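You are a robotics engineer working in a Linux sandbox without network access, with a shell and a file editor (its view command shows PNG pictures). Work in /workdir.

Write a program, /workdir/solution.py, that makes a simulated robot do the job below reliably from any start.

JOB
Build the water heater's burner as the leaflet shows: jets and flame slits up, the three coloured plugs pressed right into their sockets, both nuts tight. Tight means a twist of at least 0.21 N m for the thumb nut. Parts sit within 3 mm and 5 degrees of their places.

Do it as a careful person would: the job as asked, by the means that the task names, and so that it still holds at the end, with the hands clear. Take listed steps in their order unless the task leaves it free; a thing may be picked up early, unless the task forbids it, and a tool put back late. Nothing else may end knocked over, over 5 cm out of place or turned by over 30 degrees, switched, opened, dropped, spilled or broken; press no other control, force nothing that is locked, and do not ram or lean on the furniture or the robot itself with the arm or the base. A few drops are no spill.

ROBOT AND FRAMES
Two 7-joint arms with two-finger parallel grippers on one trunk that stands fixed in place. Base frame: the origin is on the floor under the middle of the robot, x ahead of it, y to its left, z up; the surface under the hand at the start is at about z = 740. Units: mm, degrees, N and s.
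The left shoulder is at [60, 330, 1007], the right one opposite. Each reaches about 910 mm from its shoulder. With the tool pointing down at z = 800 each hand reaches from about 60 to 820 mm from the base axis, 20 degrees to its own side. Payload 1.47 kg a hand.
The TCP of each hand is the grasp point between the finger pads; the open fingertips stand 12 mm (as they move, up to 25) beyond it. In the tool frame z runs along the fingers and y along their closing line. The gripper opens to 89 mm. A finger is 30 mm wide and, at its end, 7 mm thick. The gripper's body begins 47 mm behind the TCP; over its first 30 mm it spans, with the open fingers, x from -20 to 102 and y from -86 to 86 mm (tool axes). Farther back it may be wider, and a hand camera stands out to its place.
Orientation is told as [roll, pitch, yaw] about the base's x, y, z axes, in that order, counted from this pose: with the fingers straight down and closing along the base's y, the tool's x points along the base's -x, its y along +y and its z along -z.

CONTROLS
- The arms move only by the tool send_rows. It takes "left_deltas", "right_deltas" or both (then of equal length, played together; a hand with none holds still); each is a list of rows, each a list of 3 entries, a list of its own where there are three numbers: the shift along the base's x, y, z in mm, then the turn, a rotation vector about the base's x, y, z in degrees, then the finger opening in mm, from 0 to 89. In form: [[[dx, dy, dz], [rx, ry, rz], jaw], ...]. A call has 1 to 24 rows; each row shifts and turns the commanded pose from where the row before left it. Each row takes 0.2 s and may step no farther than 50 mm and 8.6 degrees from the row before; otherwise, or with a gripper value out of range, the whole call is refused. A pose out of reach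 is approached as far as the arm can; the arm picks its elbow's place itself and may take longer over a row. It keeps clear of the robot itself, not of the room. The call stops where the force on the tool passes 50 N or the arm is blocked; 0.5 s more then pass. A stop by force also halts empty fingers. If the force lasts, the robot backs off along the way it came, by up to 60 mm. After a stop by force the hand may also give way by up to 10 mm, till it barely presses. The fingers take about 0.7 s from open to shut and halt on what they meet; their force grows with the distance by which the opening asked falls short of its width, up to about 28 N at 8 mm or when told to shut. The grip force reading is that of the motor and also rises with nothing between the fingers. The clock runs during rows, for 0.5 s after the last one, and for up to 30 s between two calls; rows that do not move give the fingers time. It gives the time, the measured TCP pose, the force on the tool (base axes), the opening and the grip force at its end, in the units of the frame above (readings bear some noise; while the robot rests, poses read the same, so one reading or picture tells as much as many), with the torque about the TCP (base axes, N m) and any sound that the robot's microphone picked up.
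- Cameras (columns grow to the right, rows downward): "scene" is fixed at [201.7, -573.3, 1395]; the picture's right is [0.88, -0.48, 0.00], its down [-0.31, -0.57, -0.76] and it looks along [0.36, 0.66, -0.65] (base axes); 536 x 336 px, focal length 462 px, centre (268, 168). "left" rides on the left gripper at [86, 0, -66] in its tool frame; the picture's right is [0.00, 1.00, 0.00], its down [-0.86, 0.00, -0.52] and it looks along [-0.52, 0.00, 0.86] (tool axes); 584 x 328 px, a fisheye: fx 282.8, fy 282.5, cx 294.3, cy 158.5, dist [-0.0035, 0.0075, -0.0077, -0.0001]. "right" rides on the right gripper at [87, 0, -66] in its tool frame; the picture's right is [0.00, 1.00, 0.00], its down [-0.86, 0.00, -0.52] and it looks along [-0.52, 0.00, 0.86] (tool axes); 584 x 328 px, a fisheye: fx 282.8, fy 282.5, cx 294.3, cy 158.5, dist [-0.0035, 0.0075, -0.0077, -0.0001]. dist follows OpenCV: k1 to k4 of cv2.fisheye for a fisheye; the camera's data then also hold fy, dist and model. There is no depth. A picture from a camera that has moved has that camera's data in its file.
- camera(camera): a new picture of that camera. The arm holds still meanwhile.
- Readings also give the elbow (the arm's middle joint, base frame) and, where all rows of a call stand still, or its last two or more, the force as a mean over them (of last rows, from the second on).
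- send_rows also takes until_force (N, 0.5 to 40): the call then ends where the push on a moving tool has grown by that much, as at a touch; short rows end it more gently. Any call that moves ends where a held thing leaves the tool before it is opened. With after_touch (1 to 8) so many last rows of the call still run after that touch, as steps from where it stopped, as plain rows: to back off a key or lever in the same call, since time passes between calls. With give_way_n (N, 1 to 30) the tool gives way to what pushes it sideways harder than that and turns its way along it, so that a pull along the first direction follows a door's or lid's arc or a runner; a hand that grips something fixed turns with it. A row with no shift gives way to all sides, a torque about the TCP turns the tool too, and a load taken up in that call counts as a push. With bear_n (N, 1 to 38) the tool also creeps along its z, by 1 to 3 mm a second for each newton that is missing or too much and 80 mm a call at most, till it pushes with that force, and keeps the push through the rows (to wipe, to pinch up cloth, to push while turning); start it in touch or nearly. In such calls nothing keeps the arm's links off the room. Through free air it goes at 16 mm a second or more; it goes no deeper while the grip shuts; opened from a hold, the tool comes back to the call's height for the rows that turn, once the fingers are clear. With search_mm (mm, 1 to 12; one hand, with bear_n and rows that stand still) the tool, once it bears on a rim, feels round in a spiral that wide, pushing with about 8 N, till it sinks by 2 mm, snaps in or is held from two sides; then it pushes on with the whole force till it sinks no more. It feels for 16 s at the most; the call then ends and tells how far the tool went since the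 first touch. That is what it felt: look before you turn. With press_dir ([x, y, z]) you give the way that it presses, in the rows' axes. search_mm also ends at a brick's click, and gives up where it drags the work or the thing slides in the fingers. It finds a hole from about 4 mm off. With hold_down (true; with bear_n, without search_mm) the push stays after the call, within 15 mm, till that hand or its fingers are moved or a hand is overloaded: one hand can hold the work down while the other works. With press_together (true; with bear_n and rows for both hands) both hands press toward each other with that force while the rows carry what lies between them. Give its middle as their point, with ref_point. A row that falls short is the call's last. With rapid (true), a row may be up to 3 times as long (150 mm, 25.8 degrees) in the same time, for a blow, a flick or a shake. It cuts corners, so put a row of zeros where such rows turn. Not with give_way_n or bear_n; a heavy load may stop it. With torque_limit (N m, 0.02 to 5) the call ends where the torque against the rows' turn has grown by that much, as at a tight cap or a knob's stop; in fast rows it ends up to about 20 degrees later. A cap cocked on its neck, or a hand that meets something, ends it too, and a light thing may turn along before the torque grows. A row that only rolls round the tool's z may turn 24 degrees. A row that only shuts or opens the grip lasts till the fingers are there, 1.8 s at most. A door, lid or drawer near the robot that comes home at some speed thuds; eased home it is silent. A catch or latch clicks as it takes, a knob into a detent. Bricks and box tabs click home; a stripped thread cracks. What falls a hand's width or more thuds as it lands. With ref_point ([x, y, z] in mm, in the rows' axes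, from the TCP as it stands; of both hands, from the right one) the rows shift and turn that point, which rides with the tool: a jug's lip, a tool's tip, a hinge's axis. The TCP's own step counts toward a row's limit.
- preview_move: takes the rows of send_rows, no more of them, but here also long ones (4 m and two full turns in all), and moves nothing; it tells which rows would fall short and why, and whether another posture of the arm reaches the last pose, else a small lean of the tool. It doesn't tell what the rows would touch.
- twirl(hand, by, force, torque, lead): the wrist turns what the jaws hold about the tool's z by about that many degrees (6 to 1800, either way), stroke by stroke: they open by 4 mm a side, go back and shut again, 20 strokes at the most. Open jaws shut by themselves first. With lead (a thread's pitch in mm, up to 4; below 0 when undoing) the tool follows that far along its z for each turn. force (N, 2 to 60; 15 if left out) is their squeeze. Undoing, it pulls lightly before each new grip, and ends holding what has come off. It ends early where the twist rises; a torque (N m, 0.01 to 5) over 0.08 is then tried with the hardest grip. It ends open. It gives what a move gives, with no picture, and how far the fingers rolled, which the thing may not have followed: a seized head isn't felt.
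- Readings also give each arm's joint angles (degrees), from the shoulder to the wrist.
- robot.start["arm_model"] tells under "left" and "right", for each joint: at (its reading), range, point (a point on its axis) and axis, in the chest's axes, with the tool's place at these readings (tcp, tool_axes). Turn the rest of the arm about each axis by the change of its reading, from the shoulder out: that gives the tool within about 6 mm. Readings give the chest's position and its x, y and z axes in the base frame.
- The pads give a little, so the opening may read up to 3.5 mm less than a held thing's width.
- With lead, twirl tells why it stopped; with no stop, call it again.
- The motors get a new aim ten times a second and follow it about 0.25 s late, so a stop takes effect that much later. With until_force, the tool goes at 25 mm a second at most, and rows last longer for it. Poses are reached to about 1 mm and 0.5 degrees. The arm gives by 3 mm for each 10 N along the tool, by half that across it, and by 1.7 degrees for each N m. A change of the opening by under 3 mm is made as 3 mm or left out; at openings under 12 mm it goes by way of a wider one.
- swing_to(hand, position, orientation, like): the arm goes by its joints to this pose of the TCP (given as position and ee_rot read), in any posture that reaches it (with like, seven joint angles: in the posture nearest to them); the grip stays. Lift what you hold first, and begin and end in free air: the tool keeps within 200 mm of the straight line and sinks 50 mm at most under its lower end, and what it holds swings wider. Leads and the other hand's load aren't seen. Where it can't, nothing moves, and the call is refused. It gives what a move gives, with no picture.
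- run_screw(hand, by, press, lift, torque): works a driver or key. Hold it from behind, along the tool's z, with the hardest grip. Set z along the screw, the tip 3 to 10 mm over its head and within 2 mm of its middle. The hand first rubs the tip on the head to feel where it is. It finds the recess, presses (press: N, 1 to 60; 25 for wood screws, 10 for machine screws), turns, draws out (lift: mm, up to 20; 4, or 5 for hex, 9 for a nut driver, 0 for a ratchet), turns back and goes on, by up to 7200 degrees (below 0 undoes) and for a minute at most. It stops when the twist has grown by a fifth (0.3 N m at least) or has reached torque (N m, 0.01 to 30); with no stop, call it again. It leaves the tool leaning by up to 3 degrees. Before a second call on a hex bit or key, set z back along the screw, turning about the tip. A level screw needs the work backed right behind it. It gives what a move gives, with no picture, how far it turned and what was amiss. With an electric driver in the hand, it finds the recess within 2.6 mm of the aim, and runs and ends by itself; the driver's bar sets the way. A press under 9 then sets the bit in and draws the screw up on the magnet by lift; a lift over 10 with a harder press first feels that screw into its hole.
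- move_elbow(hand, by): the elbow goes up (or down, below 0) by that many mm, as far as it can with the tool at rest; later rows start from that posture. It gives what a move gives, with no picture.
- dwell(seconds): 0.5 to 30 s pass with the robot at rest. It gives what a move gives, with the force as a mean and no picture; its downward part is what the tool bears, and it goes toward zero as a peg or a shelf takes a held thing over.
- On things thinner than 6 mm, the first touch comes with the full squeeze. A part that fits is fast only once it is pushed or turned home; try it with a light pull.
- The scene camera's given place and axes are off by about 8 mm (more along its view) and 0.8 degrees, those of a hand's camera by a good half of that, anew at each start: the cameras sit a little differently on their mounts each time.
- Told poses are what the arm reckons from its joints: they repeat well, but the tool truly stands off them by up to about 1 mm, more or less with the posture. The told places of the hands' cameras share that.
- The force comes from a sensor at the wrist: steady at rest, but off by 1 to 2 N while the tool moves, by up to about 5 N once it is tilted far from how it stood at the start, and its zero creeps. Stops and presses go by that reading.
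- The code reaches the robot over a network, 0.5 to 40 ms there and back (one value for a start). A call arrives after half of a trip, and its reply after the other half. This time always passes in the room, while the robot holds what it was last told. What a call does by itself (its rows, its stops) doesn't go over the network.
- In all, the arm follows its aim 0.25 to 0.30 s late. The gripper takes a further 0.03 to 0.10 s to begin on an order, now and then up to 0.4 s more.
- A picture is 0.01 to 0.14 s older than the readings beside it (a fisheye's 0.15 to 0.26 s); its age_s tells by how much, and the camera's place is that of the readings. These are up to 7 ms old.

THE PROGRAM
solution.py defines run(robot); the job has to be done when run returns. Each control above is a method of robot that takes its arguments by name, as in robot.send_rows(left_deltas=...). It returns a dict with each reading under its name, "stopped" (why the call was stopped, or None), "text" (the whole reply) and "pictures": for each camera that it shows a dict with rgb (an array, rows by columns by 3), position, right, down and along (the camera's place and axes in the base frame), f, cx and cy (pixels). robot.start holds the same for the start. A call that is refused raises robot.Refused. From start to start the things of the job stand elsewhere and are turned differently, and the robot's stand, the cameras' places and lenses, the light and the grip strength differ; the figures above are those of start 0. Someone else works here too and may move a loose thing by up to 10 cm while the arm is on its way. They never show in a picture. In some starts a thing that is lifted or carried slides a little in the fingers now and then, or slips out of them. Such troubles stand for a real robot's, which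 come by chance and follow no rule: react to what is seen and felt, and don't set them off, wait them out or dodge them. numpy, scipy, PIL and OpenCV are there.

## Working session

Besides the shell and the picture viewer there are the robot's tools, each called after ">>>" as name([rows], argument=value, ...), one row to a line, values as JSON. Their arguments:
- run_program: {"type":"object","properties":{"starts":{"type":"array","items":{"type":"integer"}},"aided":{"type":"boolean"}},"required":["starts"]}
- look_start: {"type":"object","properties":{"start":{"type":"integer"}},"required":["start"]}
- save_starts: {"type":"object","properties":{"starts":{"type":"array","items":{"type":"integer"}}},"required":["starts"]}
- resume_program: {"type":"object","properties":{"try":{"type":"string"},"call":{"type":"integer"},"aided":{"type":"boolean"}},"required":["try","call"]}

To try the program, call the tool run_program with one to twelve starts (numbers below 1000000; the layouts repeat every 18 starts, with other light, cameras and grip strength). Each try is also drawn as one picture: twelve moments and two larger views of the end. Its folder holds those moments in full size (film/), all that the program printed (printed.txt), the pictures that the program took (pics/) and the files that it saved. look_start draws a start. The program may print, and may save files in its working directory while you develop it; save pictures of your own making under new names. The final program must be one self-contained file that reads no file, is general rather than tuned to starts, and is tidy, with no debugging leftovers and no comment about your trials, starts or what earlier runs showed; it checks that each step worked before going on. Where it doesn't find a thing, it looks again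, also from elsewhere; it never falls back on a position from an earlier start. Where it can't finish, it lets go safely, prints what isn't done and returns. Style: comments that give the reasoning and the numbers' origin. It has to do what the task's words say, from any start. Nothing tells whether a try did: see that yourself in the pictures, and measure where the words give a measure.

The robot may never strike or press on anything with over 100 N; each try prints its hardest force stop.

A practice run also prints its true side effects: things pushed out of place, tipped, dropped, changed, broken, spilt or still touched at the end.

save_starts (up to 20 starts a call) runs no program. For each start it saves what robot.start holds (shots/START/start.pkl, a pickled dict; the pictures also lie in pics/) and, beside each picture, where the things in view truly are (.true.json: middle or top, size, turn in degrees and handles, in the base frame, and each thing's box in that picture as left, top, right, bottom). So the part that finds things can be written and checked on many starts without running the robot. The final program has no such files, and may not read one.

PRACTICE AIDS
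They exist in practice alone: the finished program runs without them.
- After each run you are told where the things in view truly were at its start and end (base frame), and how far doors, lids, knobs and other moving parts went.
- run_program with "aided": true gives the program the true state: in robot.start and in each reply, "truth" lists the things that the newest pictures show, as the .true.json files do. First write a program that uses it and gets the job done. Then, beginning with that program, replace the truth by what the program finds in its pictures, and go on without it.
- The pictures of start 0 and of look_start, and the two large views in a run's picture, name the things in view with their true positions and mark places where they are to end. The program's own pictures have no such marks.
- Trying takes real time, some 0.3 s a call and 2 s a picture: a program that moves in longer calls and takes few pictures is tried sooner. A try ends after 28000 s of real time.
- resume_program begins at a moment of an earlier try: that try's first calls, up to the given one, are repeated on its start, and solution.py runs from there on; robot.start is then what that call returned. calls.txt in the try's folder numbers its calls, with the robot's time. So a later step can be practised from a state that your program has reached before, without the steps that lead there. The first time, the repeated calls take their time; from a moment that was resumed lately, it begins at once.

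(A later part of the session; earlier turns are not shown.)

```bash
cd /workdir && cat src/e_map.py src/f_arm.py
```

```text
# ---------------------------------------------------------------------------------------------
# Everything else on the table, as boxes to keep clear of.
# ---------------------------------------------------------------------------------------------

GRID, TALLEST = 3.0, 180.0  # the map's cell; apart from the leaflets, nothing is taller than the cruet's handle
COLUMNS = np.stack(np.meshgrid(*map(np.arange, *TOP, (GRID, GRID)), [TABLE], indexing="ij"), -1)[:, :, 0]
NEEDED = {FRAMES: 1, STRAPS: 1, MANIFOLDS: 1, NUTS: 2, BARS: 6, **dict.fromkeys(PLUG_KINDS.values(), 1)}
# A bar's share of its slotted block, and the strap's rest.
STANDS = {BARS: Shape([box((-40, 40), (-17, 17), (0, 22))]),
          STRAPS: Shape([box((s * 72, s * 88), (-20, 20), (0, 12)) for s in (-1, 1)])}


def backdrop(view, leaflets):
    """Mask of the pixels that show the bare table or a leaflet's paper."""
    red, blue, light = np.moveaxis(view.tint(255 * view.tone ** 2), -1, 0)
    # Grey things are at least 0.15 warmer than the table, the blue filter housings 0.5 colder.
    mask = (red - blue < 0.09) & (red - blue > -0.25) & (abs(red + blue) < 0.15) & (light > -0.8)
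    board = np.zeros(mask.shape, np.uint8)
    for leaflet in leaflets:
        face = np.linspace(dots((-208, 0, 1), (208, 0, 1), 30), dots((-208, 150, 265), (208, 150, 265), 30), 30)
        rim = np.r_[face[0], face[:, -1], face[-1, ::-1], face[::-1, 0]]
        if apply(inv(leaflet.pose), view.pose[:3, 3]) @ [0, -267, 150] > 0:  # seen from its front
            cv2.fillPoly(board, [view.project(apply(leaflet.pose, rim)).round().astype(np.int32)], 1)
    return (mask | (board > 0) & (abs(red - blue - 0.2) < 0.15) & (light > -0.4)) & view.free


def clutter(views, known):
    """Boxes round whatever hides the table and is not a known thing.

    A point is free if two cameras look through it at the backdrop; the rest counts as solid."""
    masks = [backdrop(view, [t for t in known if t.kind is LEAFLETS]) for view in views]

    def solid(points):
        votes = 0
        for view, mask in zip(views, masks):
            column, row = np.clip(view.project(points).round(), 0, view.size - 1).astype(int).T
            votes = votes + mask[row, column]
        return votes < 2

    taken = solid(COLUMNS.reshape(-1, 3) + [0, 0, 3 * GRID]).reshape(COLUMNS.shape[:2]).astype(np.uint8)
    for thing in known:
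        rim = ((thing.footprint()[:, 0] - TOP[0]) / GRID).round().astype(np.int32)[:, ::-1].copy()
        cv2.fillConvexPoly(taken, rim, 0)
        cv2.polylines(taken, [rim], True, 0, 7)  # and the shadow at its foot
    cells = np.argwhere(cv2.morphologyEx(taken, cv2.MORPH_OPEN, np.ones((4, 4), np.uint8)))
    points = COLUMNS[tuple(cells.T)]
    heights = np.max([level * solid(points + [0, 0, level]) for level in np.arange(TALLEST, 0, -3 * GRID)], 0)
    tiles = (cells // 15) @ [1000, 1]
    boxes = []
    for tile in np.unique(tiles):
        low, high = points[tiles == tile].min(0) - GRID, points[tiles == tile].max(0) + GRID
        top = TABLE + np.percentile(heights[tiles == tile], 80) + 3 * GRID
        boxes.append(box((low[0], high[0]), (low[1], high[1]), (TABLE, top)))
    return [Thing(Shape(boxes, step=200.0), shift())] if boxes else []


def find_leaflets(views):
    leaflets = find(LEAFLETS, 3, views, area=TOP + [[250, -330], [50, 330]])
    for leaflet in leaflets:
        leaflet.shape = LEAFLET
    return leaflets


def take_stock(views, known, needed):
    """Everything on the table: the known things, the parts that were found, and the things to keep clear of."""
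    things = list(known)
    for kind, count in [(HOUSINGS, 3), *needed.items(), (BLOCKS, 1)]:
        things += find(kind, count, views, things)
    for thing in things[len(known):]:
        if thing.kind in STANDS and thing.pose[2, 3] > TABLE + 4:
            things.append(Thing(STANDS[thing.kind], shift(z=TABLE - thing.pose[2, 3]) @ thing.pose))
    return things + clutter(views, things)


# ---------------------------------------------------------------------------------------------
# The arms.
# ---------------------------------------------------------------------------------------------

# The links at zero joint angles, as robot.start["arm_model"] gives them.
UPPER, FORE, WRIST = np.array([[52.5, 0, 293], [-77.5, 0, 342.5], [-76, 0, 247]])
OPEN = 89.0


def shoulder(side):
    return np.array([60.0, 330.0 * side, 1007.0])


def posture(tool, side):
    """The easiest posture that reaches a pose, as (strain, last joint's angle, wrist, elbow), or None.

    The last joint's angle is tried in steps; the other six follow from it in closed form."""
    q7 = np.arange(-160, 161, 2.0)
    r6 = (tool @ turn(2, -q7 - 180))[:, :3, :3]
    reach = np.einsum("nji,nj->ni", r6, tool[:3, 3] - r6 @ WRIST - shoulder(side))
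    length = norm(reach)
    bend = (length ** 2 - UPPER @ UPPER - FORE @ FORE) / (2 * norm(UPPER) * norm(FORE))
    q4 = np.degrees(np.arccos(np.clip(bend, -1, 1))) + heading(UPPER[::-2]) - heading(FORE[::-2])
    span = turn(1, -q4)[:, :3, :3] @ UPPER + FORE
    sine = -reach[:, 1] / span[:, 0]
    q5 = np.degrees(np.arcsin(np.clip(sine, -1, 1)))
    q6 = np.degrees(np.arctan2(span[:, 0] * np.cos(np.radians(q5)), span[:, 2])
                    - np.arctan2(reach[:, 0], reach[:, 2]))
    q6 = (q6 + 140) % 360 - 140
    r4 = r6 @ (turn(1, -q6) @ turn(2, -q5))[:, :3, :3]
    swivel = np.degrees(np.arcsin(r4[:, 2, 1]))
    # The arm is straight at 649 mm; the wrist is singular at q6 = 0; the last joint ends at 175.
    good = (length < 642) & (length > 250) & (abs(sine) < 1) & (q6 > 14) & (q6 < 165) & (abs(swivel) < 30)
    if not good.any():
        return None
    comfort = (swivel / 15) ** 2 + (q5 / 80) ** 2
    strain = (comfort + np.maximum(length - 600, 0) / 20 + np.maximum(abs(q7) - 140, 0) / 10
              + np.maximum(30 - q6, 0) / 10)
    best = np.argmin(np.where(good, comfort + length / 20, np.inf))
    wrist = tool[:3, 3] - r6[best] @ WRIST
    return (strain[best], q7[best], wrist, wrist - r4[best] @ FORE) if abs(q7[best]) < 158 else None


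def lean_and_yaw(tool):
    """An orientation as a yaw about the vertical, followed by the least lean (a rotation vector)."""
    axis = np.cross([0, 0, -1.0], tool[:3, 2])
    lean = axis / (norm(axis) + 1e-12) * heading([-tool[2, 2], norm(axis)])
    return lean, heading((nudge(np.r_[0, 0, 0, -lean]) @ tool @ DOWN)[:3, 0])


def line(start, goal, side, step=40.0):
    """Poses along a straight line, in steps that fit into rows.

    The last joint cannot pass the yaw at which the camera points to the shoulder, so a wide
    turn goes the way round that avoids it."""
    (lean0, yaw0), (lean1, yaw1) = lean_and_yaw(start), lean_and_yaw(goal)
    sweep = (yaw1 - yaw0 + 180) % 360 - 180
    if abs(sweep) > 12:
        bearing0, bearing1 = (heading(apply(t, [0, 0, -WRIST[2]]) - shoulder(side)) for t in (start, goal))
        sweep = bearing1 + (yaw1 - bearing1) % 360 - bearing0 - (yaw0 - bearing0) % 360
    way = goal[:3, 3] - start[:3, 3]
    count = max(1, int(np.ceil(max(norm(way) / step, (norm(lean1 - lean0) + abs(sweep)) / 7))))
    return [nudge(np.r_[start[:3, 3] + t * way, lean0 + t * (lean1 - lean0)]) @ turn(2, yaw0 + t * sweep) @ DOWN
            for t in np.arange(1, count + 1) / count]


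class Arm:
    def __init__(self, robot, name):
        self.robot, self.name, self.side = robot, name, 1 if name == "left" else -1
        self.camera = Camera()
        self.jaw = OPEN
        self.held = None  # the pose of the part in the fingers, in tool axes
        self.read(robot.start)

    def read(self, reply):
        self.tool = shift(*reply[self.name + "_position"])
        self.tool[:3, :3] = Rotation.from_euler("xyz", reply[self.name + "_ee_rot"], degrees=True).as_matrix()
        self.tool = self.tool @ DOWN
        self.force = np.array(reply[self.name + "_ft_force"], float)
        self.torque = np.array(reply[self.name + "_ft_torque"], float)
        self.width = reply[self.name + "_grip_width"]
        self.joints = np.array(reply[self.name + "_joint angles"], float)
        self.text = reply["text"]
        self.stopped = reply["stopped"] or ("out of reach" if "out of reach" in self.text else None)

    def follow(self, poses, **options):
        """Sends rows through the poses. They count from the measured pose, so no error adds up."""
        for first in range(0, len(poses), 24):
            batch = poses[first:first + 24]
            rows = [[(b[:3, 3] - a[:3, 3]).tolist(), rotvec(b @ inv(a)).tolist(), float(self.jaw)]
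                    for a, b in zip([self.tool] + batch, batch)]
            self.read(self.robot.send_rows(**{self.name + "_deltas": rows}, **options))
            if self.stopped:
                break
        return not self.stopped

    def go(self, goal, step=40.0, **options):
        return self.follow(line(self.tool, goal, self.side, step), **options)

    def rest(self, rows=2, **options):
        return self.follow([self.tool] * rows, **options)

    def settle(self, goal):
        """Gets closer to a pose than one move does. The arm ignores steps under a millimetre, so each
        correction goes by way of a point 3 mm higher; half of each error is chance and is left alone."""
        for _ in range(5):
            error = (self.tool - goal)[:2, 3]
            if norm(error) < 0.35:
                break
            self.follow([shift(*error * min(0.5, 0.4 / norm(error)), z) @ goal for z in (3, 1.5, 0)])

    def give(self, force):
        """How far the arm gives under a force: 0.3 mm a newton along the tool, half of that across."""
        return 0.15 * (force + self.tool[:3, 2] * (self.tool[:3, 2] @ force))

    def ease(self):
        """Takes back a push, so that the arm does not spring when the fingers let go."""
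        for _ in range(4):
            push = self.force - self.unloaded
            if norm(push) < 3.5:
                break
            self.follow([shift(*1.2 * self.give(push)) @ self.tool] * 2)

    def grip(self, opening):
        self.jaw = opening
        self.rest(3)

    def unwind(self):
        """Move by move the shoulder's first and third joints wind against each other, toward their ends.
        This brings a parked arm back to its plain posture."""
        angles = Rotation.from_matrix((self.tool @ DOWN)[:3, :3]).as_euler("xyz", degrees=True)
        self.read(self.robot.swing_to(hand=self.name, position=self.tool[:3, 3].tolist(), orientation=angles.tolist(),
                                      like=[-35, -35, 0, 127, 0, 89, 0]))

    def body(self):
        """The hand as a thing that hides others."""
        return Thing(Shape([*finger_solids(self.width, 1.0), *HAND], step=200.0), self.tool)

    def look(self):
        self.rest(1)  # a picture is up to 0.26 s old, so the hand has to be still for that long
        self.unloaded = self.force
        picture = self.robot.camera(camera=self.name)["pictures"][self.name]
        return View(picture, self.camera, self.tool, self.width)
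```

```bash
cd /workdir && cat src/g_plan.py dev/hook.py dev/build.py dev/sm.sh dev/tr.sh dev/lg.py
```

```text
# ---------------------------------------------------------------------------------------------
# Planning: clearance, grasps, and ways through the air.
# ---------------------------------------------------------------------------------------------

# The hand behind the fingers, in tool axes: body, motor, camera on its bracket, and wrist.
HAND = np.array([np.r_[box((-22, 34), (-52, 52), (-47,)), box((-38, 38), (-52, 52), (-160,))],
                 box((-58, -30), (-20, 20), (-122, -82)),
                 [(x, y, z) for x, z in ((98, -63), (113, -86), (84, -102), (69, -81)) for y in (-17, 17)],
                 [(x, y, z) for x, z in ((75, -88), (84, -100), (34, -128), (34, -112)) for y in (-10, 10)],
                 box((-40, 40), (-40, 40), (-290, -160))])
HAND_AXES = np.array([(1, 0, 0), (0, 1, 0), (0, 0, 1), (0, 1, 1), (0, -1, 1), (4, 0, 3), (-3, 0, 4), (-7, 0, 1)], float)
CUBE = box(*[(-45, 45)] * 3)  # a piece of the forearm
MARGINS = np.array([0, 0, 1, 2] * 2 + [4] * len(HAND) + [10] * 3)  # the farther from the fingertips, the less sure
ROOMY = 12.0  # more clearance than this is no better
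UP = np.array([0.0, 0.0, 1.0])


def separation(solids, axes, way, things):
    """For each convex solid, its least distance from the things as it moves along `way`.

    Convex solids are at least as far apart as the gap between their shadows on any axis."""
    least = np.full(len(solids), 2 * ROOMY)
    ends = np.concatenate([solids, solids + way], 1)
    low, high = ends.min((0, 1)) - 2 * ROOMY, ends.max((0, 1)) + 2 * ROOMY
    for thing in things:
        corners, own = apply(thing.pose, thing.shape.corners), thing.pose[:3, :3].T
        if (corners.min(0) < high).all() and (corners.max(0) > low).all():
            crossed = np.cross(np.r_[axes[:3], [UP]][:, None], np.r_[own, axes[:3]]).reshape(-1, 3)
            tried = np.r_[axes, thing.shape.axes @ own, crossed[norm(crossed) > 0.05]]
            tried /= norm(tried)[:, None]
            a, b, first = ends @ tried.T, corners @ tried.T, thing.shape.first_corner
            gaps = np.maximum(a.min(1)[:, None] - np.maximum.reduceat(b, first),
                              np.minimum.reduceat(b, first) - a.max(1)[:, None])
            least = np.minimum(least, gaps.max(2).min(1))
    return least


def clearance(tool, side, opening, things, way=np.zeros(3)):
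    """How much room the arm has at a pose and along a way from it, and its posture (None if out of reach)."""
    reached = posture(tool, side)
    if reached is None:
        return -np.inf, None
    wrist, elbow = reached[2:]
    forearm = [CUBE @ tool[:3, :3].T + wrist + share * (elbow - wrist) for share in (0, 0.25, 0.5)]
    solids = np.r_[apply(tool, np.r_[finger_solids(opening), HAND]), forearm]
    room = solids[..., 2].min(1) - TABLE
    room[(MARGINS == 0) & (room > 0.7)] = ROOMY  # the table's height is well known: fingertips may come close
    room = np.minimum(room, separation(solids, HAND_AXES @ tool[:3, :3].T, way, things))
    return min((room - MARGINS).min(), ROOMY), reached


def pinch(width, low, top, along=0.0, yaw=0.0, pitch=0.0, roll=0.0):
    """The tool's pose for a part that lies along x on z = 0. The fingers reach down to `low`; what
    they have below `top` is centred `along` the part, counted toward the camera."""
    tool = turn(0, roll) @ turn(1, pitch) @ DOWN
    tip = fingertip(width)
    pads = apply(tool, box(np.arange(-15, 16, 2), (0,), np.arange(tip, tip - 40, -2)))
    lift = low - pads[:, 2].min()
    x, y, _ = pads[pads[:, 2] + lift < top].mean(0)
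    return turn(2, yaw) @ shift(-along - x, -y, lift) @ tool


class Grasp:
    """A way to hold a part. `tool` is the tool's pose in the part's axes and `level` the same for
    laying the part down. `fits` is whether it can be put into the burner like this."""

    def __init__(self, tool, width, cost, fits=False, level=None, slack=8.0):
        self.tool, self.width, self.cost, self.fits = tool, width, cost, fits
        self.level = tool if level is None else level
        self.opening = width + slack


def across(width, low, top, alongs, cost=0.0, rolls=(0,)):
    """Grasps across a long part; the first of `alongs` is the best. A roll about the part's length
    takes it by a diagonal, which reaches farther; that is undone to lay it down."""
    return [Grasp(pinch(width, low, top, along, yaw, pitch, roll), width,
                  cost + abs(along - alongs[0]) / 20 + abs(pitch) / 12 + abs(roll) / 15, not roll,
                  pinch(width, max(low, 1.5), top, along, yaw, pitch))
            for along in alongs for pitch in PITCHES for yaw in (0, 180) for roll in rolls]


def plug_grasps(colour):
    """A lying plug has to be stood up, so a grasp that fits leans over its tip by 40 degrees or more;
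    with the camera on the upper side it also shows the pin."""
    back = inv(PLUG_KINDS[colour].rests[0][0])
    grasps = []
    for yaw, pitch, along in itertools.product((0, 180), range(-60, 61, 10), (0, -4, 4)):
        tool = back @ shift(-2) @ pinch(2 * BODY, 1.2, 13, along, yaw, pitch)
        lean = np.degrees(np.arccos(-tool[2, 2]))  # from upright, once the plug stands
        cost = abs(along) / 4 + (abs(lean - 40) / 20 + (yaw > 0) if lean < 52 else abs(pitch) / 20)
        grasps.append(Grasp(tool, 2 * BODY, cost, lean < 52))
    return grasps


def prying_grasps(colour, count=3000):
    """For a plug in a tight place, many more grasps: a little askew on its body, on its pin or
    its tip alone, or end to end."""
    back = inv(PLUG_KINDS[colour].rests[0][0])
    pin, _, tip = (np.ptp(solid[:, 0]) for solid in PLUGS[colour].solids)
    grasps = []
    for n, (a, b, c, d) in enumerate(2 * qmc.Halton(4, scramble=False).random(count) - 1):
        width, middle, pitch, cost = [(2 * BODY, shift(-4 + 17 * a) @ turn(2, 12 * d), 50 * b, 2),
                                      (2 * BODY, shift(-4 + 17 * a, 1.5 * d), 50 * b, 2),
                                      (pin, shift(-36 + 3 * a), 25 * b, 5), (tip, shift(29 + 5 * a), 25 * b, 4 + 6 / tip),
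                                      (60, shift(2 * d, 9 * a * np.cos(b)) @ turn(2, 90), 45 * b, 5)][n % 7 % 5]
        roll = c * 140 / (width + 3)  # no more than lets both fingers reach below the plug's axis
        tool = middle @ pinch(width, 1.0 + abs(c) * 2.2 + np.sin(np.radians(abs(roll))) * 4, 13, 0,
                              180 * (n // 7 % 2), pitch, np.clip(roll, -10, 10))
        grasps.append(Grasp(back @ tool, width, cost + abs(b) + abs(c) + abs(d), slack=6))
    return grasps


PITCHES = (0, -15, 15, -30, 30, -45, 45)
# The manifold and the strap are taken off centre, so that the camera sees one end. Fingertips go
# 12 mm down a bar, where they still fit between two, and stay above the underside of strap and nuts.
GRASPS = {MANIFOLDS: across(18, 6, 18, (15, 0, 30, -15, 45, -30, -45)) + across(24, 6, 18, (0,), 3, (-20, 20)),
          BARS: across(12, 42, 55, (0, 10, -10, 20, -20, 30, -30)),
          STRAPS: across(22, 1.5, 9, (40, 20, 0)) + across(24, -0.5, 10, (0, 30, -30), 3, (-25, -18, 18, 25)),
          NUTS: [Grasp(pinch(28, 3, 14, 0, yaw, pitch), 28, abs(pitch) / 12, pitch == 0)
                 for yaw in range(0, 360, 15) for pitch in PITCHES],
          **{kind: plug_grasps(colour) for colour, kind in PLUG_KINDS.items()}}
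LIFT = 50.0  # how far the hand comes and goes straight


def lift_way(tool):
    """The way up along which the fingers slide off a part."""
    way = UP - tool[2, 1] * tool[:3, 1]
    return LIFT * way / norm(way)


def stance_cost(tool, side, opening, things):
    """What speaks against coming down to a pose with the fingers this far open; inf if it cannot be."""
    way = lift_way(tool)
    room, reached = clearance(tool, side, opening, things, way)
    if room < 0.5 or posture(shift(*way) @ tool, side) is None:
        return np.inf
    return 8 / room + reached[0]


def options(grasps, poses, things):
    """All (cost, side, grasp, pose) with which a part at one of the poses can be held, the best first."""
    tried = ((grasp.cost + stance_cost(pose @ grasp.tool, side, grasp.opening, things), side, grasp, pose)
             for grasp in grasps for pose in poses for side in (1, -1))
    return sorted((option for option in tried if option[0] < np.inf), key=lambda option: option[0])


def free_spots(thing, things):
    """Poses in which a part can be laid down in the open: the roomiest and nearest first."""
    solid = np.zeros(COLUMNS.shape[:2], np.uint8)
    for other in things:
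        for corners in other.shape.solids:
            cells = ((apply(other.pose, corners)[:, 1::-1] - TOP[0, ::-1]) / GRID).astype(np.int32)
            cv2.fillConvexPoly(solid, cv2.convexHull(cells), 1)
    room = GRID * cv2.distanceTransform(1 - solid, cv2.DIST_L2, 5)
    spots = []
    for x, y, yaw in itertools.product(range(360, 741, 30), range(-330, 331, 30), range(0, 360, 30)):
        pose = shift(x, y, TABLE) @ turn(2, yaw) @ thing.kind.rests[0][0]
        cells = ((apply(pose, thing.shape.points[::5])[:, :2] - TOP[0]) / GRID).astype(int)
        if cells[:, 0].min() > 5 and room[tuple(cells.T)].min() > 15:
            spots.append((min(room[tuple(cells.T)].min(), 60) - gap(pose, thing.pose)[0] / 25, pose))
    return [pose for _, pose in sorted(spots, key=lambda spot: -spot[0])]


def plan_move(thing, targets, things, grasps):
    """How to take a part toward one of its target poses: (side, grasp, where to put it, whether that is
    a target), or None. Where no one grasp suits both ends, it is first laid down somewhere handier."""
    picks = options(grasps, [thing.pose], things)
    if thing.kind.name in SOCKETS and (not picks or picks[0][0] > 5):
        picks = options(grasps + prying_grasps(thing.kind.name), [thing.pose], things)
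    places = options([grasp for grasp in grasps if grasp.fits], targets, things)
    direct = [(cost + more, side, grasp, target, True) for cost, side, grasp, _ in picks
              for more, other_side, other, target in places if other is grasp and other_side == side]
    best = min(direct, key=lambda plan: plan[0], default=(np.inf,))
    detour = 6  # what a second handling is worth
    if picks and places and best[0] > picks[0][0] + places[0][0] + detour:
        second = {(side, grasp): cost for cost, side, grasp, _ in places[::-1]}
        second = sorted(second.items(), key=lambda item: item[1])[:6]
        for spot in free_spots(thing, things)[:450:3]:
            first, side, grasp = min(((cost + stance_cost(spot @ grasp.level, side, grasp.opening, things), side, grasp)
                                      for cost, side, grasp, _ in picks[:4]), key=lambda option: option[0])
            if first + second[0][1] + detour < best[0]:
                again = min(cost + stance_cost(spot @ other.tool, hand, other.opening, things)
                            for (hand, other), cost in second)
                best = min(best, (first + again + detour, side, grasp, spot, False), key=lambda plan: plan[0])
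    return best[1:] if best[0] < np.inf else None


def passable(poses, side, opening, things, load, least):
    """Whether the arm can follow the poses, with room for itself and its load (corners in tool axes)."""
    last = None
    for pose, following in zip(poses, poses[1:] + poses[-1:]):
        way = following[:3, 3] - pose[:3, 3]
        room, reached = clearance(pose, side, opening, things, way)
        if room < least or (last and abs(reached[1] - last[1]) > 60):
            return False
        if load is not None and separation(apply(pose, load)[None], pose[:3, :3].T, way, things)[0] < 2 * least:
            return False
        last = reached
    return True


def plan_way(start, goal, side, opening, things, load=None):
    """Poses from start to goal: up, across and down, as low as is roomy. Where the far reach or a
    leaflet is in the way, the hand draws back toward the middle of its reach as it rises."""
    middle = np.array([450.0, 150.0 * side, 0.0])
    lowest = max(min(start[2, 3], goal[2, 3]), TABLE + 110)  # above the bars, wherever they have been put

    def leaving(pose, height, share):
        rise = max(height - pose[2, 3], 0)
        straight = next((z for z in np.arange(rise, 0, -15) if posture(shift(z=z + 10) @ pose, side)), 0)
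        return [pose, shift(z=straight) @ pose, shift(*share * (middle - pose[:3, 3])[:2], rise) @ pose]

    def legs(corners):
        return [pose for a, b in zip(corners, corners[1:]) if max(gap(a, b)) > 0.1 for pose in line(a, b, side)]

    for rise, share in sorted(itertools.product(range(0, 241, 30), (0, 0.15, 0.3, 0.6, 1)), key=lambda t: t[0] + 200 * t[1]):
        out, back = (leaving(pose, lowest + rise, share) for pose in (start, goal))
        if (passable(out, side, opening, things, load, -1) and passable(back, side, opening, things, load, -1)
                and passable([out[2]] + legs([out[2], back[2]]), side, opening, things, load, 7)):
            return legs(out + back[::-1])
    return None
import pickle, time as _time
np.set_printoptions(precision=1, suppress=True, linewidth=200)
_LOG = []
_run, _fit = run, fit
class _Robot:
    def __init__(s, r): s.r, s.start, s.n, s.job = r, r.start, 0, None; s.Refused = r.Refused
    def __getattr__(s, name):
        f = getattr(s.r, name)
        def call(**k):
            r = f(**k); s.n += 1
            if name == 'camera':
                s.truth = r.get('truth')
            else:
                a = k.get('hand') or ('left' if 'left_deltas' in k else 'right')
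                o = {x: y for x, y in k.items() if 'deltas' not in x}
                rows = k.get(a + '_deltas', [])
                d = np.sum([x[0] for x in rows], 0) if rows else ''
                _T.write(f"  #{s.n} {a[0]} {name[:5]} n{len(rows)} d{d} j{rows[-1][2] if rows else ''} {o} -> p{np.array(r[a+'_position'])} F{np.array(r[a+'_ft_force'])} T{np.array(r[a+'_ft_torque']).round(2).tolist()} w{r[a+'_grip_width']} {(r['stopped'] or '').split('hand): ')[-1][:75]}{' q%s' % np.array(r[a+'_joint angles']).astype(int) if len(rows) > 14 or not rows else ''}\n")
                ex = [l for l in r['text'].split('\n') if not l.startswith(('left_', 'right_', 't:', 'chest', 'picture')) and 'joints allow' not in l and not l.startswith(('stops so far', 'stopped in'))]
                if ex: _T.write('      ' + ' | '.join(ex)[:600] + '\n')
            return r
        return call
_T = open('trace.txt', 'w', buffering=1)
_print = print
def print(*a):
    if not str(a[0]).startswith('   '): _print(*a)
    _print(*a, *([f"v{_LOG[-1]['n']}"] if _LOG and str(a[0]).startswith('   ') else []), file=_T)
_look = Arm.look
def _look2(self):
    v = _look(self); v.n = self.robot.n
    v.pic = None
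    _LOG.append(dict(n=v.n, arm=self.name, rgb=v.rgb, told=v.told, focal=v.focal, centre=v.centre, dist=v.dist, tool=v.tool, w=v.opening, camera=v.camera.__dict__, truth=self.robot.truth, fits=[]))
    return v
Arm.look = _look2
def _name(shape):
    return next((k.name for k in NEEDED if k.shape is shape), None)
def fit(shape, pose, views, *a, **k):
    p, m = _fit(shape, pose, views, *a, **k)
    import sys
    who = sys._getframe(1).f_code.co_name
    if who == 'inspect':
        f = _LOG[-1]['fits']
        if not f or f[0][4] < m: f[:] = [(who, _name(shape), pose, p, m)]
    elif who not in ('find', '<listcomp>', 'look_closely'):
        d = inv(pose) @ p
        if who != 'check_load': _T.write(f"  fit {who} {_name(shape)} v{[v.n for v in views]} match {m:.2f} moved {(p-pose)[:3,3]} rot {rotvec(d)} at {p[:3,3]}\n")
        for l in _LOG:
            if l['n'] == views[0].n: l['fits'].append((who, _name(shape), pose, p, m))
    return p, m
_lc = look_closely
def look_closely(thing, views, others):
    p, m = _lc(thing, views, others); _LOG[-1]['fits'].append(('pick', thing.kind.name, thing.pose, p, m)); return p, m
def run(robot):
    t0 = _time.time()
    try: _run(_Robot(robot))
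    except Exception as e:
        import traceback; print(traceback.format_exc()[-300:])
    finally:
        for l in _LOG: l['rgb'] = cv2.imencode('.png', l['rgb'])[1]
        pickle.dump(_LOG, open('log.pkl', 'wb')); print('real s', round(_time.time() - t0))
import glob,sys
# build.py [extra.py ...] : src modules (+ dev extras) -> solution.py
args=sys.argv[1:];mods=None
if args and args[0].startswith('-'): mods=args.pop(0)[1:]
s=''.join(open(f).read() for f in sorted(glob.glob('/workdir/src/*.py')) if not mods or f.split('/')[-1][0] in mods)
for a in args: s+='\n\n'+open(a).read()
open('/workdir/solution.py','w').write(s)
#!/bin/bash
# sm.sh RUN : summary lines of the trace
for d in /workdir/runs/$1*; do echo "== $d"; grep -v '^  #\|^  fit\|^    ' $d/trace.txt | sed "s/  */ /g; s/\[ /[/g; s/ \]/]/g; s/-0\. /0 /g; s/-0\.\]/0]/g; s/\. / /g" | awk '/^ /{printf " |%s",$0;next}{printf "\n%s",$0}' | cut -c1-${2:-900}; echo; done
#!/bin/bash
# tr.sh RUN from to : compact trace
awk -v a="$2" -v b="${3:-99999}" '/^  #/{n=substr($1,2)+0} n>=a&&n<=b' /workdir/runs/$1*/trace.txt | grep -v ' n1 d\[0. 0. 0.\] j[0-9.]* {} ' | sed "s/send_ //; s/  */ /g; s/\[ /[/g; s/{} //; s/'//g; s/, press_dir: \[0, 0, -1\]//" | cut -c1-${4:-230}
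exec(open('/workdir/dev/sv.py').read());exec(src('a','b','c','d','e','f','g','h'))
SH={k.name:k.shape for k in NEEDED}
def runlog(name):
    f=sorted(glob.glob(f'/workdir/runs/{name}*/log.pkl'))[-1];L=pickle.load(open(f,'rb'));V={};C={}
    for l in L:
        if l['arm'] not in C: C[l['arm']]=Camera();C[l['arm']].__dict__.update(l['camera'])
        p=dict(zip(("right","down","along","position"),l['told'][:3].T),f=l['focal'][0],fy=l['focal'][1],cx=l['centre'][0],cy=l['centre'][1],dist=l['dist'],rgb=cv2.imdecode(l['rgb'],1))
        v=View(p,C[l['arm']],l['tool'],l['w']);v.fits=l['fits'];v.truth=l['truth'];v.arm=l['arm'];v.n=l['n'];V[l['n']]=v
    return V
def pic(v,sc=2,crop=None,fits=True):
    it=[(SH[n],p) for who,n,p0,p,m in v.fits if n and fits]
    im=draw(v,it,sc,crop);cv2.putText(im,str(v.n),(5,20),0,.6,(255,0,255),2);return im
if __name__=='__main__' and len(sys.argv)>2 and sys.argv[0].endswith('lg.py'):
    V=runlog(sys.argv[1]);ids=[int(i) for i in sys.argv[2:]];n=len(ids)
    show([pic(V[i],3 if n==1 else 2 if n<5 else 1,(92,0,492,328) if 1<n<5 else None) for i in ids],1 if n==1 else 2 if n<5 else 3,gamma=1)
```

```bash
cd /workdir && dev/sm.sh 020 && dev/tr.sh 020 425 9999 420; cat dev/sv.py; ls runs/020*
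```

```text
== /workdir/runs/020_start12

jet manifold | pick [-0.1 0 -0.1] [0 0 -0.3] 0.36 v89 | held [0.4 0.1 0.1] [0 0 -0.2] 0.63 v95 | held [0.3 0.4 0.3] [0 0.1 0] 0.6 v99 | held [-0.7 0.1 1.8] [0 -0.1 0.] 0.58 v102 | touch (0, 0) -1.0 [0 0.1] v102 | height -1.0 v102
white plug | pick [-0.4 -0.5 0.] [0 0 0.3] 0.4 v111 | held [-0.9 0 0.4] [0 0.1 -0.1] 0.59 v117 | held [-0.8 0 0.5] [0 0 0] 0.58 v120 | pick [-1 -0.9 0.3] [0 0 0.] 0.51 v127 | held [-0.5 -0.1 0.6] [0 0 0.] 0.57 v133 | inspect [-0.1 0 1.8] [0 0.3 0.] 0.64 v138 | held [-0.1 0.3 -1.6] [-0.1 0 0.] 0.76 v141 | held [-1.4 0.4 -0.8] [-0.1 0 0.] 0.66 v146 | held [-1.2 0.2 -0.9] [-0.1 0 0.1] 0.62 v149 | touch (0, 0) 7.0 [0.1 -0.9] v149 | height 3.1 v149
blue plug | pick [0.9 -0.4 -0.3] [0 0 -0.4] 0.5 v166 | held [0.4 0.6 -0.5] [0 0 -0.3] 0.72 v172 | inspect [2 0.1 1.3] [0 0 0] 0.72 v178 | held [0 -0.2 -1.7] [0.1 0 -0.1] 0.67 v181 | held [-1.3 0 -0.8] [0.1 0 -0.3] 0.75 v186 | held [-0.9 -0.2 -1.] [0.1 0 -0.2] 0.69 v189 | touch (0, 0) 12.3 [0.1 0.3] v189 | touch [1.1 0.] 12.4 [0 0.2] v189 | touch [0.6 1.] 12.7 [0.8 0.4] v189 | touch [-0.5 1.] 4.9 [0.3 0.2] v189 | height 0.5 v189
red plug | pick [-0.9 -0.9 -0.2] [0 0 -0.2] 0.41 v219 | held [-0.8 0.4 -0.5] [0 0.1 0] 0.67 v225 | held [-1.6 0.4 -1.8] [0 0 0.2] 0.65 v228 | pick [0.5 1 -0.3] [0 0 0] 0.44 v236 | held [-0.1 -0.2 0.2] [0.1 0 -0.1] 0.67 v242 | inspect [0.6 0.1 1.6] [0 0.3 0] 0.75 v247 | held [0.1 0 -2.2] [0 0 0.] 0.62 v250 | held [-1.1 0.1 -1.] [-0.1 0 0.1] 0.73 v255 | held [-1 0.1 -1.1] [-0.1 0 0.1] 0.69 v258 | touch (0, 0) 7.5 [0.2 -0.7] v258 | height -0.5 v258
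bar 1 | pick [-0.4 -0.8 -0.2] [0 0 0] 0.33 v273 | held [-1 -0.3 1.2] [0.1 -0.1 -0.2] 0.58 v279 | held [-0.3 -0.2 -0.4] [0.1 0 -0.1] 0.48 v282 | held [-0.1 -0.1 -0.1] [0.1 -0.2 -0.1] 0.48 v285 | touch (0, 0) -0.1 [0.2 0.3] v285 | height -0.2 v285
bar 2 | pick [0 -0.4 -0.2] [0 0 0.5] 0.3 v300 | held [-0.6 0.1 0.] [0.1 0 0.] 0.58 v306 | held [-0.5 -0.1 -1.] [0 0 -0.1] 0.59 v309 | held [-0.9 -0.1 0.2] [0.1 -0.1 0] 0.53 v312 | touch (0, 0) 0.4 [-0.2 0.] v312 | height 0.1 v312
bar 3 | pick [0 -0.9 0.1] [0 0 -0.2] 0.44 v323 | held [-0.1 -0.1 -0.8] [0.1 -0.1 0.] 0.53 v329 | held [0.1 -0.1 -0.1] [0 -0.1 0.1] 0.58 v332 | held [-0.8 -0.2 -0.9] [0.1 0 -0.1] 0.61 v335 | touch (0, 0) -0.2 [-0.8 0.2] v335 | height -0.3 v335
bar 4 | pick [-0.5 -0.1 0] [0 0 -0.2] 0.34 v348 | held [-0.2 0 0.4] [0.1 0.1 0] 0.52 v354 | held [0.1 -0.1 -0.8] [0 0 0] 0.62 v357 | held [-0.4 -0.1 0.3] [0.1 0 -0.1] 0.66 v360 | touch (0, 0) 5.9 [-0.7 -0.7] v360 | height 5.5 v360
bar 5 | pick [-0.1 0 0.1] [0 0 0] 0.31 v368 | held [0.1 -0.1 0.6] [0 -0.1 0.] 0.43 v374 | held [-0.3 -0.2 0.4] [0.1 -0.1 -0.1] 0.46 v377 | held [-0.6 0 0.9] [0.1 -0.1 0] 0.51 v380 | touch (0, 0) 0.0 [-0.3 -0.7] v380 | height 0.0 v380
bar 6 | pick [0.6 0 -0.1] [0 0 -0.1] 0.35 v393 | held [-0.8 -0.2 0.6] [0 0.1 -0.2] 0.53 v399 | held [-0.6 0 1.7] [0.1 0 0.] 0.57 v402 | held [-0.2 0.1 1.1] [0 -0.1 0.1] 0.48 v405 | touch (0, 0) 2.2 [0.8 -0.1] v405 | height 2.2 v405
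clamp strap | pick [-0.2 0.3 -0.3] [0 0 -0.1] 0.4 v416 | held [0.2 0.4 0.2] [0 0.1 0.] 0.77 v422 | held [-0.2 -0.2 -0.4] [0 0.1 0] 0.62 v426 | held [0 0 -0.3] [0 0.1 -0.1] 0.56 v429 | touch (0, 0) 0.4 [0.8 -1.1] v429 | height 0.4 v429
thumb nut 1 | pick [0 0 -0.2] [0 0 -0.2] 0.57 v442 | held [-1.1 0 -0.2] [0 0 0] 0.69 v448 | held [-0.7 0 -0.5] [0 0 0] 0.71 v451 | held [-0.8 0 -0.9] [0 0 0] 0.73 v454 | touch (0, 0) 6.2 [-0.2 0.3] v454 | height 4.0 v454
thumb nut 2 | pick [0.1 -0.4 0.1] [0 0 -0.1] 0.45 v467 | held [-0.6 -0.3 -1.2] [0 0 0.] 0.72 v473 | held [0 -0.1 -1.7] [0 0 0.] 0.6 v476 | held [-0.2 -0.2 -1.8] [0 0 0.] 0.63 v479 | touch (0, 0) 7.3 [-0.3 -0.5] v479 | height 4.4 v479
rm) | File "solution.py", line 1082, in park | File "solution.py", line 1076, in move
<run_path>.Mishap: there is no free way for the hand

real s 495

 held [-0.2 -0.2 -0.4] [0. 0.1 -0. ] 0.62 v426
 fit check_frame frame v[426] match 0.58 moved [-0.1 -0.3 -0.1] rot [-0. -0. 0.1] at [574.4 49.2 739.9]
 #427 l n3 d[-0.5 -0.9 -32.6] j0.0 -> p[574.9 9.2 881. ] F[0.5 -0.4 -1.2] T[0.01, 0.07, 0.01] w22.0 
 held [-0. -0. -0.3] [0. 0.1 -0.1] 0.56 v429
 fit check_frame frame v[429] match 0.49 moved [-0.4 0.5 -0. ] rot [0. 0.2 0.2] at [573.9 49.7 740. ]
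 #430 l n1 d[-0.5 0.3 -4.9] j0.0 -> p[573.5 9.3 875.5] F[0.6 -0.3 -1.6] T[0.0, 0.09, 0.01] w22.0 
 #431 l n3 d[0.3 -0. 0.2] j0.0 -> p[574.8 9.2 875.7] F[0.5 -0.9 -1.6] T[0.09, 0.08, 0.01] w22.0 
 #432 l n3 d[-0.3 0. -0. ] j0.0 -> p[573.8 9.6 875.5] F[0.4 -0.9 -1.5] T[0.08, 0.05, 0.01] w22.0 
 #433 l n3 d[0.2 -0.2 0.2] j0.0 -> p[573.8 9.4 875.8] F[0.4 -0.6 -1.4] T[0.03, 0.06, 0.01] w22.0 
 #434 l n3 d[0.2 -0.1 -0.1] j0.0 -> p[573.8 9.2 875.3] F[0.2 -0.9 -1.8] T[0.08, 0.03, 0.01] w22.0 
 #435 l n3 d[0.2 0. 0.4] j0.0 -> p[574.8 9.1 876.4] F[0.5 -0.7 -1.7] T[0.05, 0.08, 0.01] w22.0 
 #436 l n18 d[0. 0. -26.4] j0.0 {until_force: 7} -> p[575. 8.2 853.5] F[-0.2 0. 0.4] T[-0.11, 0.06, -0.03] w22.0 the force on the tool changed by as much as was asked; the commanded pose n q[49 34 -21 90 14 57 -66]
 touch (0, 0) 0.4 [0.8 -1.1] v429
 #437 l n6 d[0. 0. -5.4] j0.0 {until_force: 10} -> p[575. 8.7 853.5] F[-0.2 -0.8 0.6] T[0.24, 0.03, 0.05] w22.0 the force on the tool changed by as much as was asked; the commanded pose n
 height 0.4 v429
 #438 l n3 d[0. 0. 0.] j30.0 -> p[575. 8.7 853.5] F[0.4 -0.5 -0.4] T[0.08, 0.05, 0.01] w30.4 
 #439 l n4 d[-0.1 -0. 50. ] j30.0 -> p[574.3 9.2 903.7] F[0.7 -0.4 -0.5] T[0.05, 0.11, 0.0] w30.4 
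thumb nut 1
 #440 l n15 d[63.2 255.2 -85.6] j51.0 -> p[638.1 263.5 818. ] F[0.6 -0.6 -0.2] T[0.08, 0.08, 0.0] w51.6 q[38 37 -38 98 28 53 -11]
 pick [0. -0. -0.2] [0. 0. -0.2] 0.57 v442
 #443 l n1 d[-0.3 0.7 -20.2] j51.0 -> p[638. 264.5 798. ] F[0.6 -0.6 -0.2] T[0.09, 0.09, 0.01] w51.6 
 #444 l n10 d[-0.5 -0.2 -29.9] j51.0 {until_force: 5} -> p[637.8 264.3 767.5] F[0.2 -1. 0.2] T[0.13, 0.03, 0.01] w51.6 
 #445 l n3 d[0. 0. 0.] j0.0 -> p[638.1 264.8 767.6] F[0.3 -0.5 0.1] T[0.08, 0.05, 0.01] w27.6 
 #446 l n4 d[-0.6 -0.5 50.5] j0.0 -> p[637.2 264.3 818.9] F[0.5 -0.6 -0.4] T[0.08, 0.07, 0.0] w27.6 
 held [-1.1 -0. -0.2] [0. 0. -0.] 0.69 v448
 #449 l n14 d[-64.3 -103. 95.6] j0.0 -> p[574. 161.3 913.9] F[0.5 -0.3 -0.4] T[0.04, 0.08, 0.0] w27.2 
 held [-0.7 0. -0.5] [0. 0. -0.] 0.71 v451
 fit check_frame frame v[451] match 0.58 moved [0.6 -0.6 -0.2] rot [0. 0. -0.3] at [574.6 49.1 739.8]
 #452 l n3 d[0.1 -0.3 -31.7] j0.0 -> p[573.8 161.7 881.6] F[0.7 -0.3 -0.6] T[0.06, 0.1, 0.01] w27.2 
 held [-0.8 -0. -0.9] [0. 0. -0.] 0.73 v454
 fit check_frame frame v[454] match 0.56 moved [0. 0.2 0.1] rot [-0. 0.2 0. ] at [574.6 49.3 740.1]
 #455 l n1 d[0.6 -0.7 -4.4] j0.0 -> p[574.2 160.2 877.1] F[0.8 -0.8 -0.6] T[0.12, 0.12, 0.01] w27.2 
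 #456 l n3 d[0. 0.3 -0.1] j0.0 -> p[575.1 160.5 877.3] F[0.6 -0.7 -0.6] T[0.1, 0.09, 0.0] w27.2 
 #457 l n3 d[-0.5 0.2 -0.3] j0.0 -> p[573.8 160.9 876.7] F[0.3 -0.8 -0.6] T[0.13, 0.05, 0.01] w27.2 
 #458 l n3 d[0.2 -0. 0.3] j0.0 -> p[573.9 161. 876.7] F[0.4 -0.4 -0.8] T[0.05, 0.06, 0.0] w27.2 
 #459 l n11 d[0. 0. -16.4] j0.0 {until_force: 7} -> p[574. 161.2 869.5] F[0.4 -0.4 0.1] T[0.08, 0.11, 0.01] w26.0 the force on the tool changed by as much as was asked; the commanded pose n
 touch (0, 0) 6.2 [-0.2 0.3] v454
 #460 l n2 d[0. 0. 0.] j0.0 {bear_n: 4} -> p[574. 161.2 869.5] F[-2.1 0.3 5.2] T[0.13, 0.18, 0.0] w26.0 
 #461 l n2 d[-0.5 0.2 2.1] j0.0 -> p[574. 161.2 869.5] F[-0.1 -0.3 2.4] T[0.1, 0.11, 0.01] w26.0 
 #462 l twirl n0 d j {hand: left, by: 1800, force: 20, torque: 0.3, lead: 1.0} -> p[573.9 161.4 867.3] F[0.7 -0.6 -0.3] T[0.1, 0.1, 0.0] w39.2 q[-1 21 22 107 -10 53 -144]
 fingers rolled: 980.0 | strokes: 6
 height 4.0 v454
 #463 l n3 d[0. 0. 0.] j36.0 -> p[573.9 161.4 867.3] F[0.8 -0.7 -0.4] T[0.09, 0.11, 0.01] w36.4 
 #464 l n4 d[0.1 -0.7 50. ] j36.0 -> p[573.4 160.1 917.4] F[0.7 -0.3 -0.3] T[0.05, 0.1, 0.0] w36.4 
thumb nut 2
 #465 l n13 d[136.7 130.1 -99.3] j51.0 -> p[710.6 289.9 817.5] F[0.3 -0.6 -0.5] T[0.08, 0.05, 0.0] w51.2 
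 pick [0.1 -0.4 0.1] [0. 0. -0.1] 0.45 v467
 #468 l n1 d[-0.5 0.3 -19.9] j51.0 -> p[710.9 290.7 799.3] F[0.8 -0.8 0.7] T[0.1, 0.08, 0.01] w51.2 
 #469 l n11 d[-0.7 -0.9 -31.2] j51.0 {until_force: 5} -> p[709.1 289.3 767.1] F[0.3 -0.3 -0.2] T[0.04, 0.05, 0.01] w51.2 
 #470 l n3 d[0. 0. 0.] j0.0 -> p[709.1 289.4 767.1] F[0.6 -0.1 0.2] T[0.05, 0.04, 0.01] w26.0 
 #471 l n4 d[1.1 0.4 51. ] j0.0 -> p[709.9 289.4 817.9] F[0.3 -0.3 -1. ] T[0.03, 0.04, 0.01] w26.0 
 held [-0.6 -0.3 -1.2] [-0. -0. 0.] 0.72 v473
 #474 l n11 d[-135.1 -353.6 94.7] j0.0 -> p[575.2 -63.3 912.3] F[0.5 -0.6 -1. ] T[0.08, 0.07, 0.01] w26.0 
 held [-0. -0.1 -1.7] [-0. -0. 0.] 0.6 v476
 fit check_frame frame v[476] match 0.56 moved [0.2 -0.4 -0.2] rot [-0. 0.1 -0.3] at [574.8 48.9 739.8]
 #477 l n3 d[-1. 0.4 -31.6] j0.0 -> p[574.3 -64.2 881. ] F[0.7 -0.6 -0.5] T[0.09, 0.1, 0.01] w26.0 
 held [-0.2 -0.2 -1.8] [-0. -0. 0.] 0.63 v479
 fit check_frame frame v[479] match 0.60 moved [0.3 -0. 0. ] rot [0.1 0. -0. ] at [575.1 48.9 740. ]
 #480 l n1 d[0.1 0.1 -5.5] j0.0 -> p[573.7 -64.1 875.1] F[0.5 -1. -0.5] T[0.12, 0.06, 0.01] w26.0 
 #481 l n3 d[0.3 -0. 0.6] j0.0 -> p[574.1 -64.3 876.2] F[0.6 -0.5 -0.7] T[0.08, 0.09, 0.01] w26.0 
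 #482 l n12 d[0. 0. -17.2] j0.0 {until_force: 7} -> p[574. -64.7 869.3] F[0.7 -1. -0.2] T[0.11, 0.11, -0.01] w26.0 the force on the tool changed by as much as was asked; the commanded pose n
 touch (0, 0) 7.3 [-0.3 -0.5] v479
 #483 l n2 d[0. 0. 0.] j0.0 {bear_n: 4} -> p[574. -64.7 869.3] F[-1.2 0.6 4.1] T[0.16, 0.17, -0.02] w26.0 
 #484 l n2 d[-0.3 0.2 1.7] j0.0 -> p[574. -64.6 869.3] F[1.2 -2.2 2.3] T[0.15, 0.15, 0.0] w26.0 
 #485 l twirl n0 d j {hand: left, by: 1800, force: 20, torque: 0.3, lead: 1.0} -> p[574.2 -63.9 866.4] F[0.3 -0.7 -0.4] T[0.1, 0.04, 0.0] w39.2 q[13 47 37 73 -28 69 -158]
 fingers rolled: 1020.0 | strokes: 7
 height 4.4 v479
 #486 l n3 d[0. 0. 0.] j36.0 -> p[574.2 -63.9 866.4] F[0.2 -0.7 -0.4] T[0.1, 0.03, 0.0] w36.0 
 #487 l n4 d[0. 0.1 50. ] j36.0 -> p[574.4 -63.5 916.4] F[0.2 -0.9 -0.7] T[0.14, 0.02, 0.01] w36.0 
rm)
 ~~~~~~~~^^^^^
 File "solution.py", line 1082, in park
 if not self.move(arm, parked(arm.side)):
 ~~~~~~~~~^^^^^^^^^^^^^^^^^^^^^^^
 File "solution.py", line 1076, in move
 raise Mishap("there is no free way for the hand")
<run_path>.Mishap: there is no free way for the hand

real s 495
import numpy as np
import pickle,glob,json,sys,time
def src(*names):
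    return ''.join(open(f).read() for f in sorted(glob.glob('/workdir/src/*.py')) if not names or f.split('/')[-1][0] in names)
def survey(s):
    f=[g for g in sorted(glob.glob(f'/workdir/runs/0*_start{s}/log.pkl')) if g.split('/')[-2][:3] in('008','011','012')][0]
    L=pickle.load(open(f,'rb'));m={'left':Camera(),'right':Camera()};V=[];T={}
    for l in L:
        v=View(l['pic'],m[l['arm']],l['tool'],l['w']);v.arm=l['arm'];V.append(v)
        tr=l['truth'];tr=tr['things'] if isinstance(tr,dict) else tr
        for t in tr: T[(t['name'],tuple(t['centre']))]=t
    for c in ('scene','left','right'):
        for t in json.load(open(f'/workdir/shots/{s}/pics/000_{c}.true.json'))['things']: T[(t['name'],tuple(t['centre']))]=t
    return V,m,list(T.values())
def show(ims,cols,path='/tmp/b.png',gamma=.75):
    ims=[np.ascontiguousarray((255*(np.clip(i,0,255)/255.)**gamma).astype(np.uint8)) for i in ims]
    ims=[cv2.cvtColor(i,cv2.COLOR_GRAY2RGB) if i.ndim==2 else i for i in ims]
    while len(ims)%cols: ims.append(ims[0]*0)
    cv2.imwrite(path,np.vstack([np.hstack(ims[i:i+cols]) for i in range(0,len(ims),cols)])[:,:,::-1])
def truth_pose(t):
    x,y,z=t['centre'];n=t['name'];P=shift(x,y,740)@turn(2,t['yaw'])
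    if n=='burner frame': return P@shift(0,19)
    if n=='burner bar': return P@turn(2,90)@shift(z=8)
    if n=='clamp strap': return P@shift(z=12)
    if 'leaflet' in n: return P@shift(0,-96.5)
    if n in NAMES: return P@shift(-15,0,7.3)@turn(1,90)
    return P
NAMES={'spark plug':'white','pilot nozzle':'blue','flame probe':'red'}
def shape_of(t):
    n=t['name']
    return PLUGS[NAMES[n]] if n in NAMES else {'burner frame':FRAME,'burner bar':BAR,'clamp strap':STRAP,'thumb nut':NUT,'jet manifold':MANIFOLD}.get(n)
def draw(v,items,sc=3,crop=None,others=()):
    im=cv2.resize((255*(v.rgb/255.)**.8).astype(np.uint8),None,fx=sc,fy=sc,interpolation=cv2.INTER_CUBIC)
    for sh,T in items:
        e=Edges(v,sh,T,others,2)
        for p in e.pixels: cv2.circle(im,tuple(int(round(c)) for c in ((p+.5)*sc-.5)*16),10,(255,255,0),-1,cv2.LINE_AA,4)
    if crop is not None: im=im[crop[1]*sc:crop[3]*sc,crop[0]*sc:crop[2]*sc]
    return im
np.set_printoptions(precision=2,suppress=True,linewidth=200)
def fit_dims(build,P,cases,widths=(3,2,1.5,1,1,.8),fixed=()):
    """cases: list of (view,pose,others)"""
    from scipy.spatial import cKDTree
    names=[k for k in P if k not in fixed]
    for w in widths:
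        sh=build(P);D=[]
        for k in names:
            Q=dict(P);Q[k]+=0.02;s2=build(Q);d,i=cKDTree(s2.points).query(sh.points)
            D.append(np.where((d<0.1)[:,None],s2.points[i]-sh.points,0)/0.02)
        D=np.stack(D,-1);J=[];r=[];t=[]
        for v,pose,oth in cases:
            e=Edges(v,sh,pose,oth,w)
            J.append(np.einsum('ni,nik->nk',e.by_pose[:,:3],D[e.index]));r.append(e.offset);t.append(e.trust*e.weight)
        J,r,t=map(np.concatenate,(J,r,t));x=np.zeros(len(names))
        for it in range(8):
            W=t/(1+((r-J@x)/(0.5*w))**2);x=np.linalg.solve(J.T@(J*W[:,None])+np.eye(len(x)),J.T@(W*r))
        for k,d in zip(names,x): P[k]+=d
    print({k:round(float(v),2) for k,v in P.items()},'med',np.median(abs(r[t>.3])).round(2))
    return P
def calibrated(s):
    V,m,T=survey(s);cal=pickle.load(open('/workdir/dev/cal.pkl','rb'))
    for a in m: m[a].mount[:]=cal[s,a][0]
    for v in V: v.free=v.clear_of_fingers()
    balance_camera(V[:9]);balance_camera(V[9:18])
    return V,m,T,cal[s,'right'][1]
def dump_things(things,path):
    pickle.dump([(t.kind.name if t.kind else None,t.shape.solids,t.pose,getattr(t,'belief',0)) for t in things],open(path,'wb'))
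def load_things(s):
    K={k.name:k for k in [*NEEDED,LEAFLETS,BLOCKS,HOUSINGS]}
    K.update({k+' plug':K[k] for k in SOCKETS})
    return [Thing(K[n].shape if n and n!='leaflet' else Shape(so,step=200.),p,K.get(n)) for n,so,p,b in pickle.load(open(f'/workdir/dev/map{s}.pkl','rb'))]
def plan_pic(things,sc=.62,extra=()):
    im=np.full((int(760*sc),int(1300*sc),3),255,np.uint8)
    px=lambda p:np.c_[(650-p[:,1])*sc,(1010-p[:,0])*sc].round().astype(np.int32)
    S=sorted([(apply(t.pose,so),t.kind) for t in things for so in t.shape.solids],key=lambda a:a[0][:,2].max())
    for p,k in S:
        c=cv2.applyColorMap(np.uint8([[min(255,(p[:,2].max()-740)*255/200)]]),cv2.COLORMAP_TURBO)[0,0,::-1].tolist()
        cv2.fillConvexPoly(im,cv2.convexHull(px(p)),c)
        if k: cv2.polylines(im,[cv2.convexHull(px(p))],True,(0,0,0))
    for p,c in extra: cv2.polylines(im,[cv2.convexHull(px(p))],True,c)
    return im
calls.txt
film
film.png
log.pkl
pics
printed.txt
solution.py
trace.txt
```

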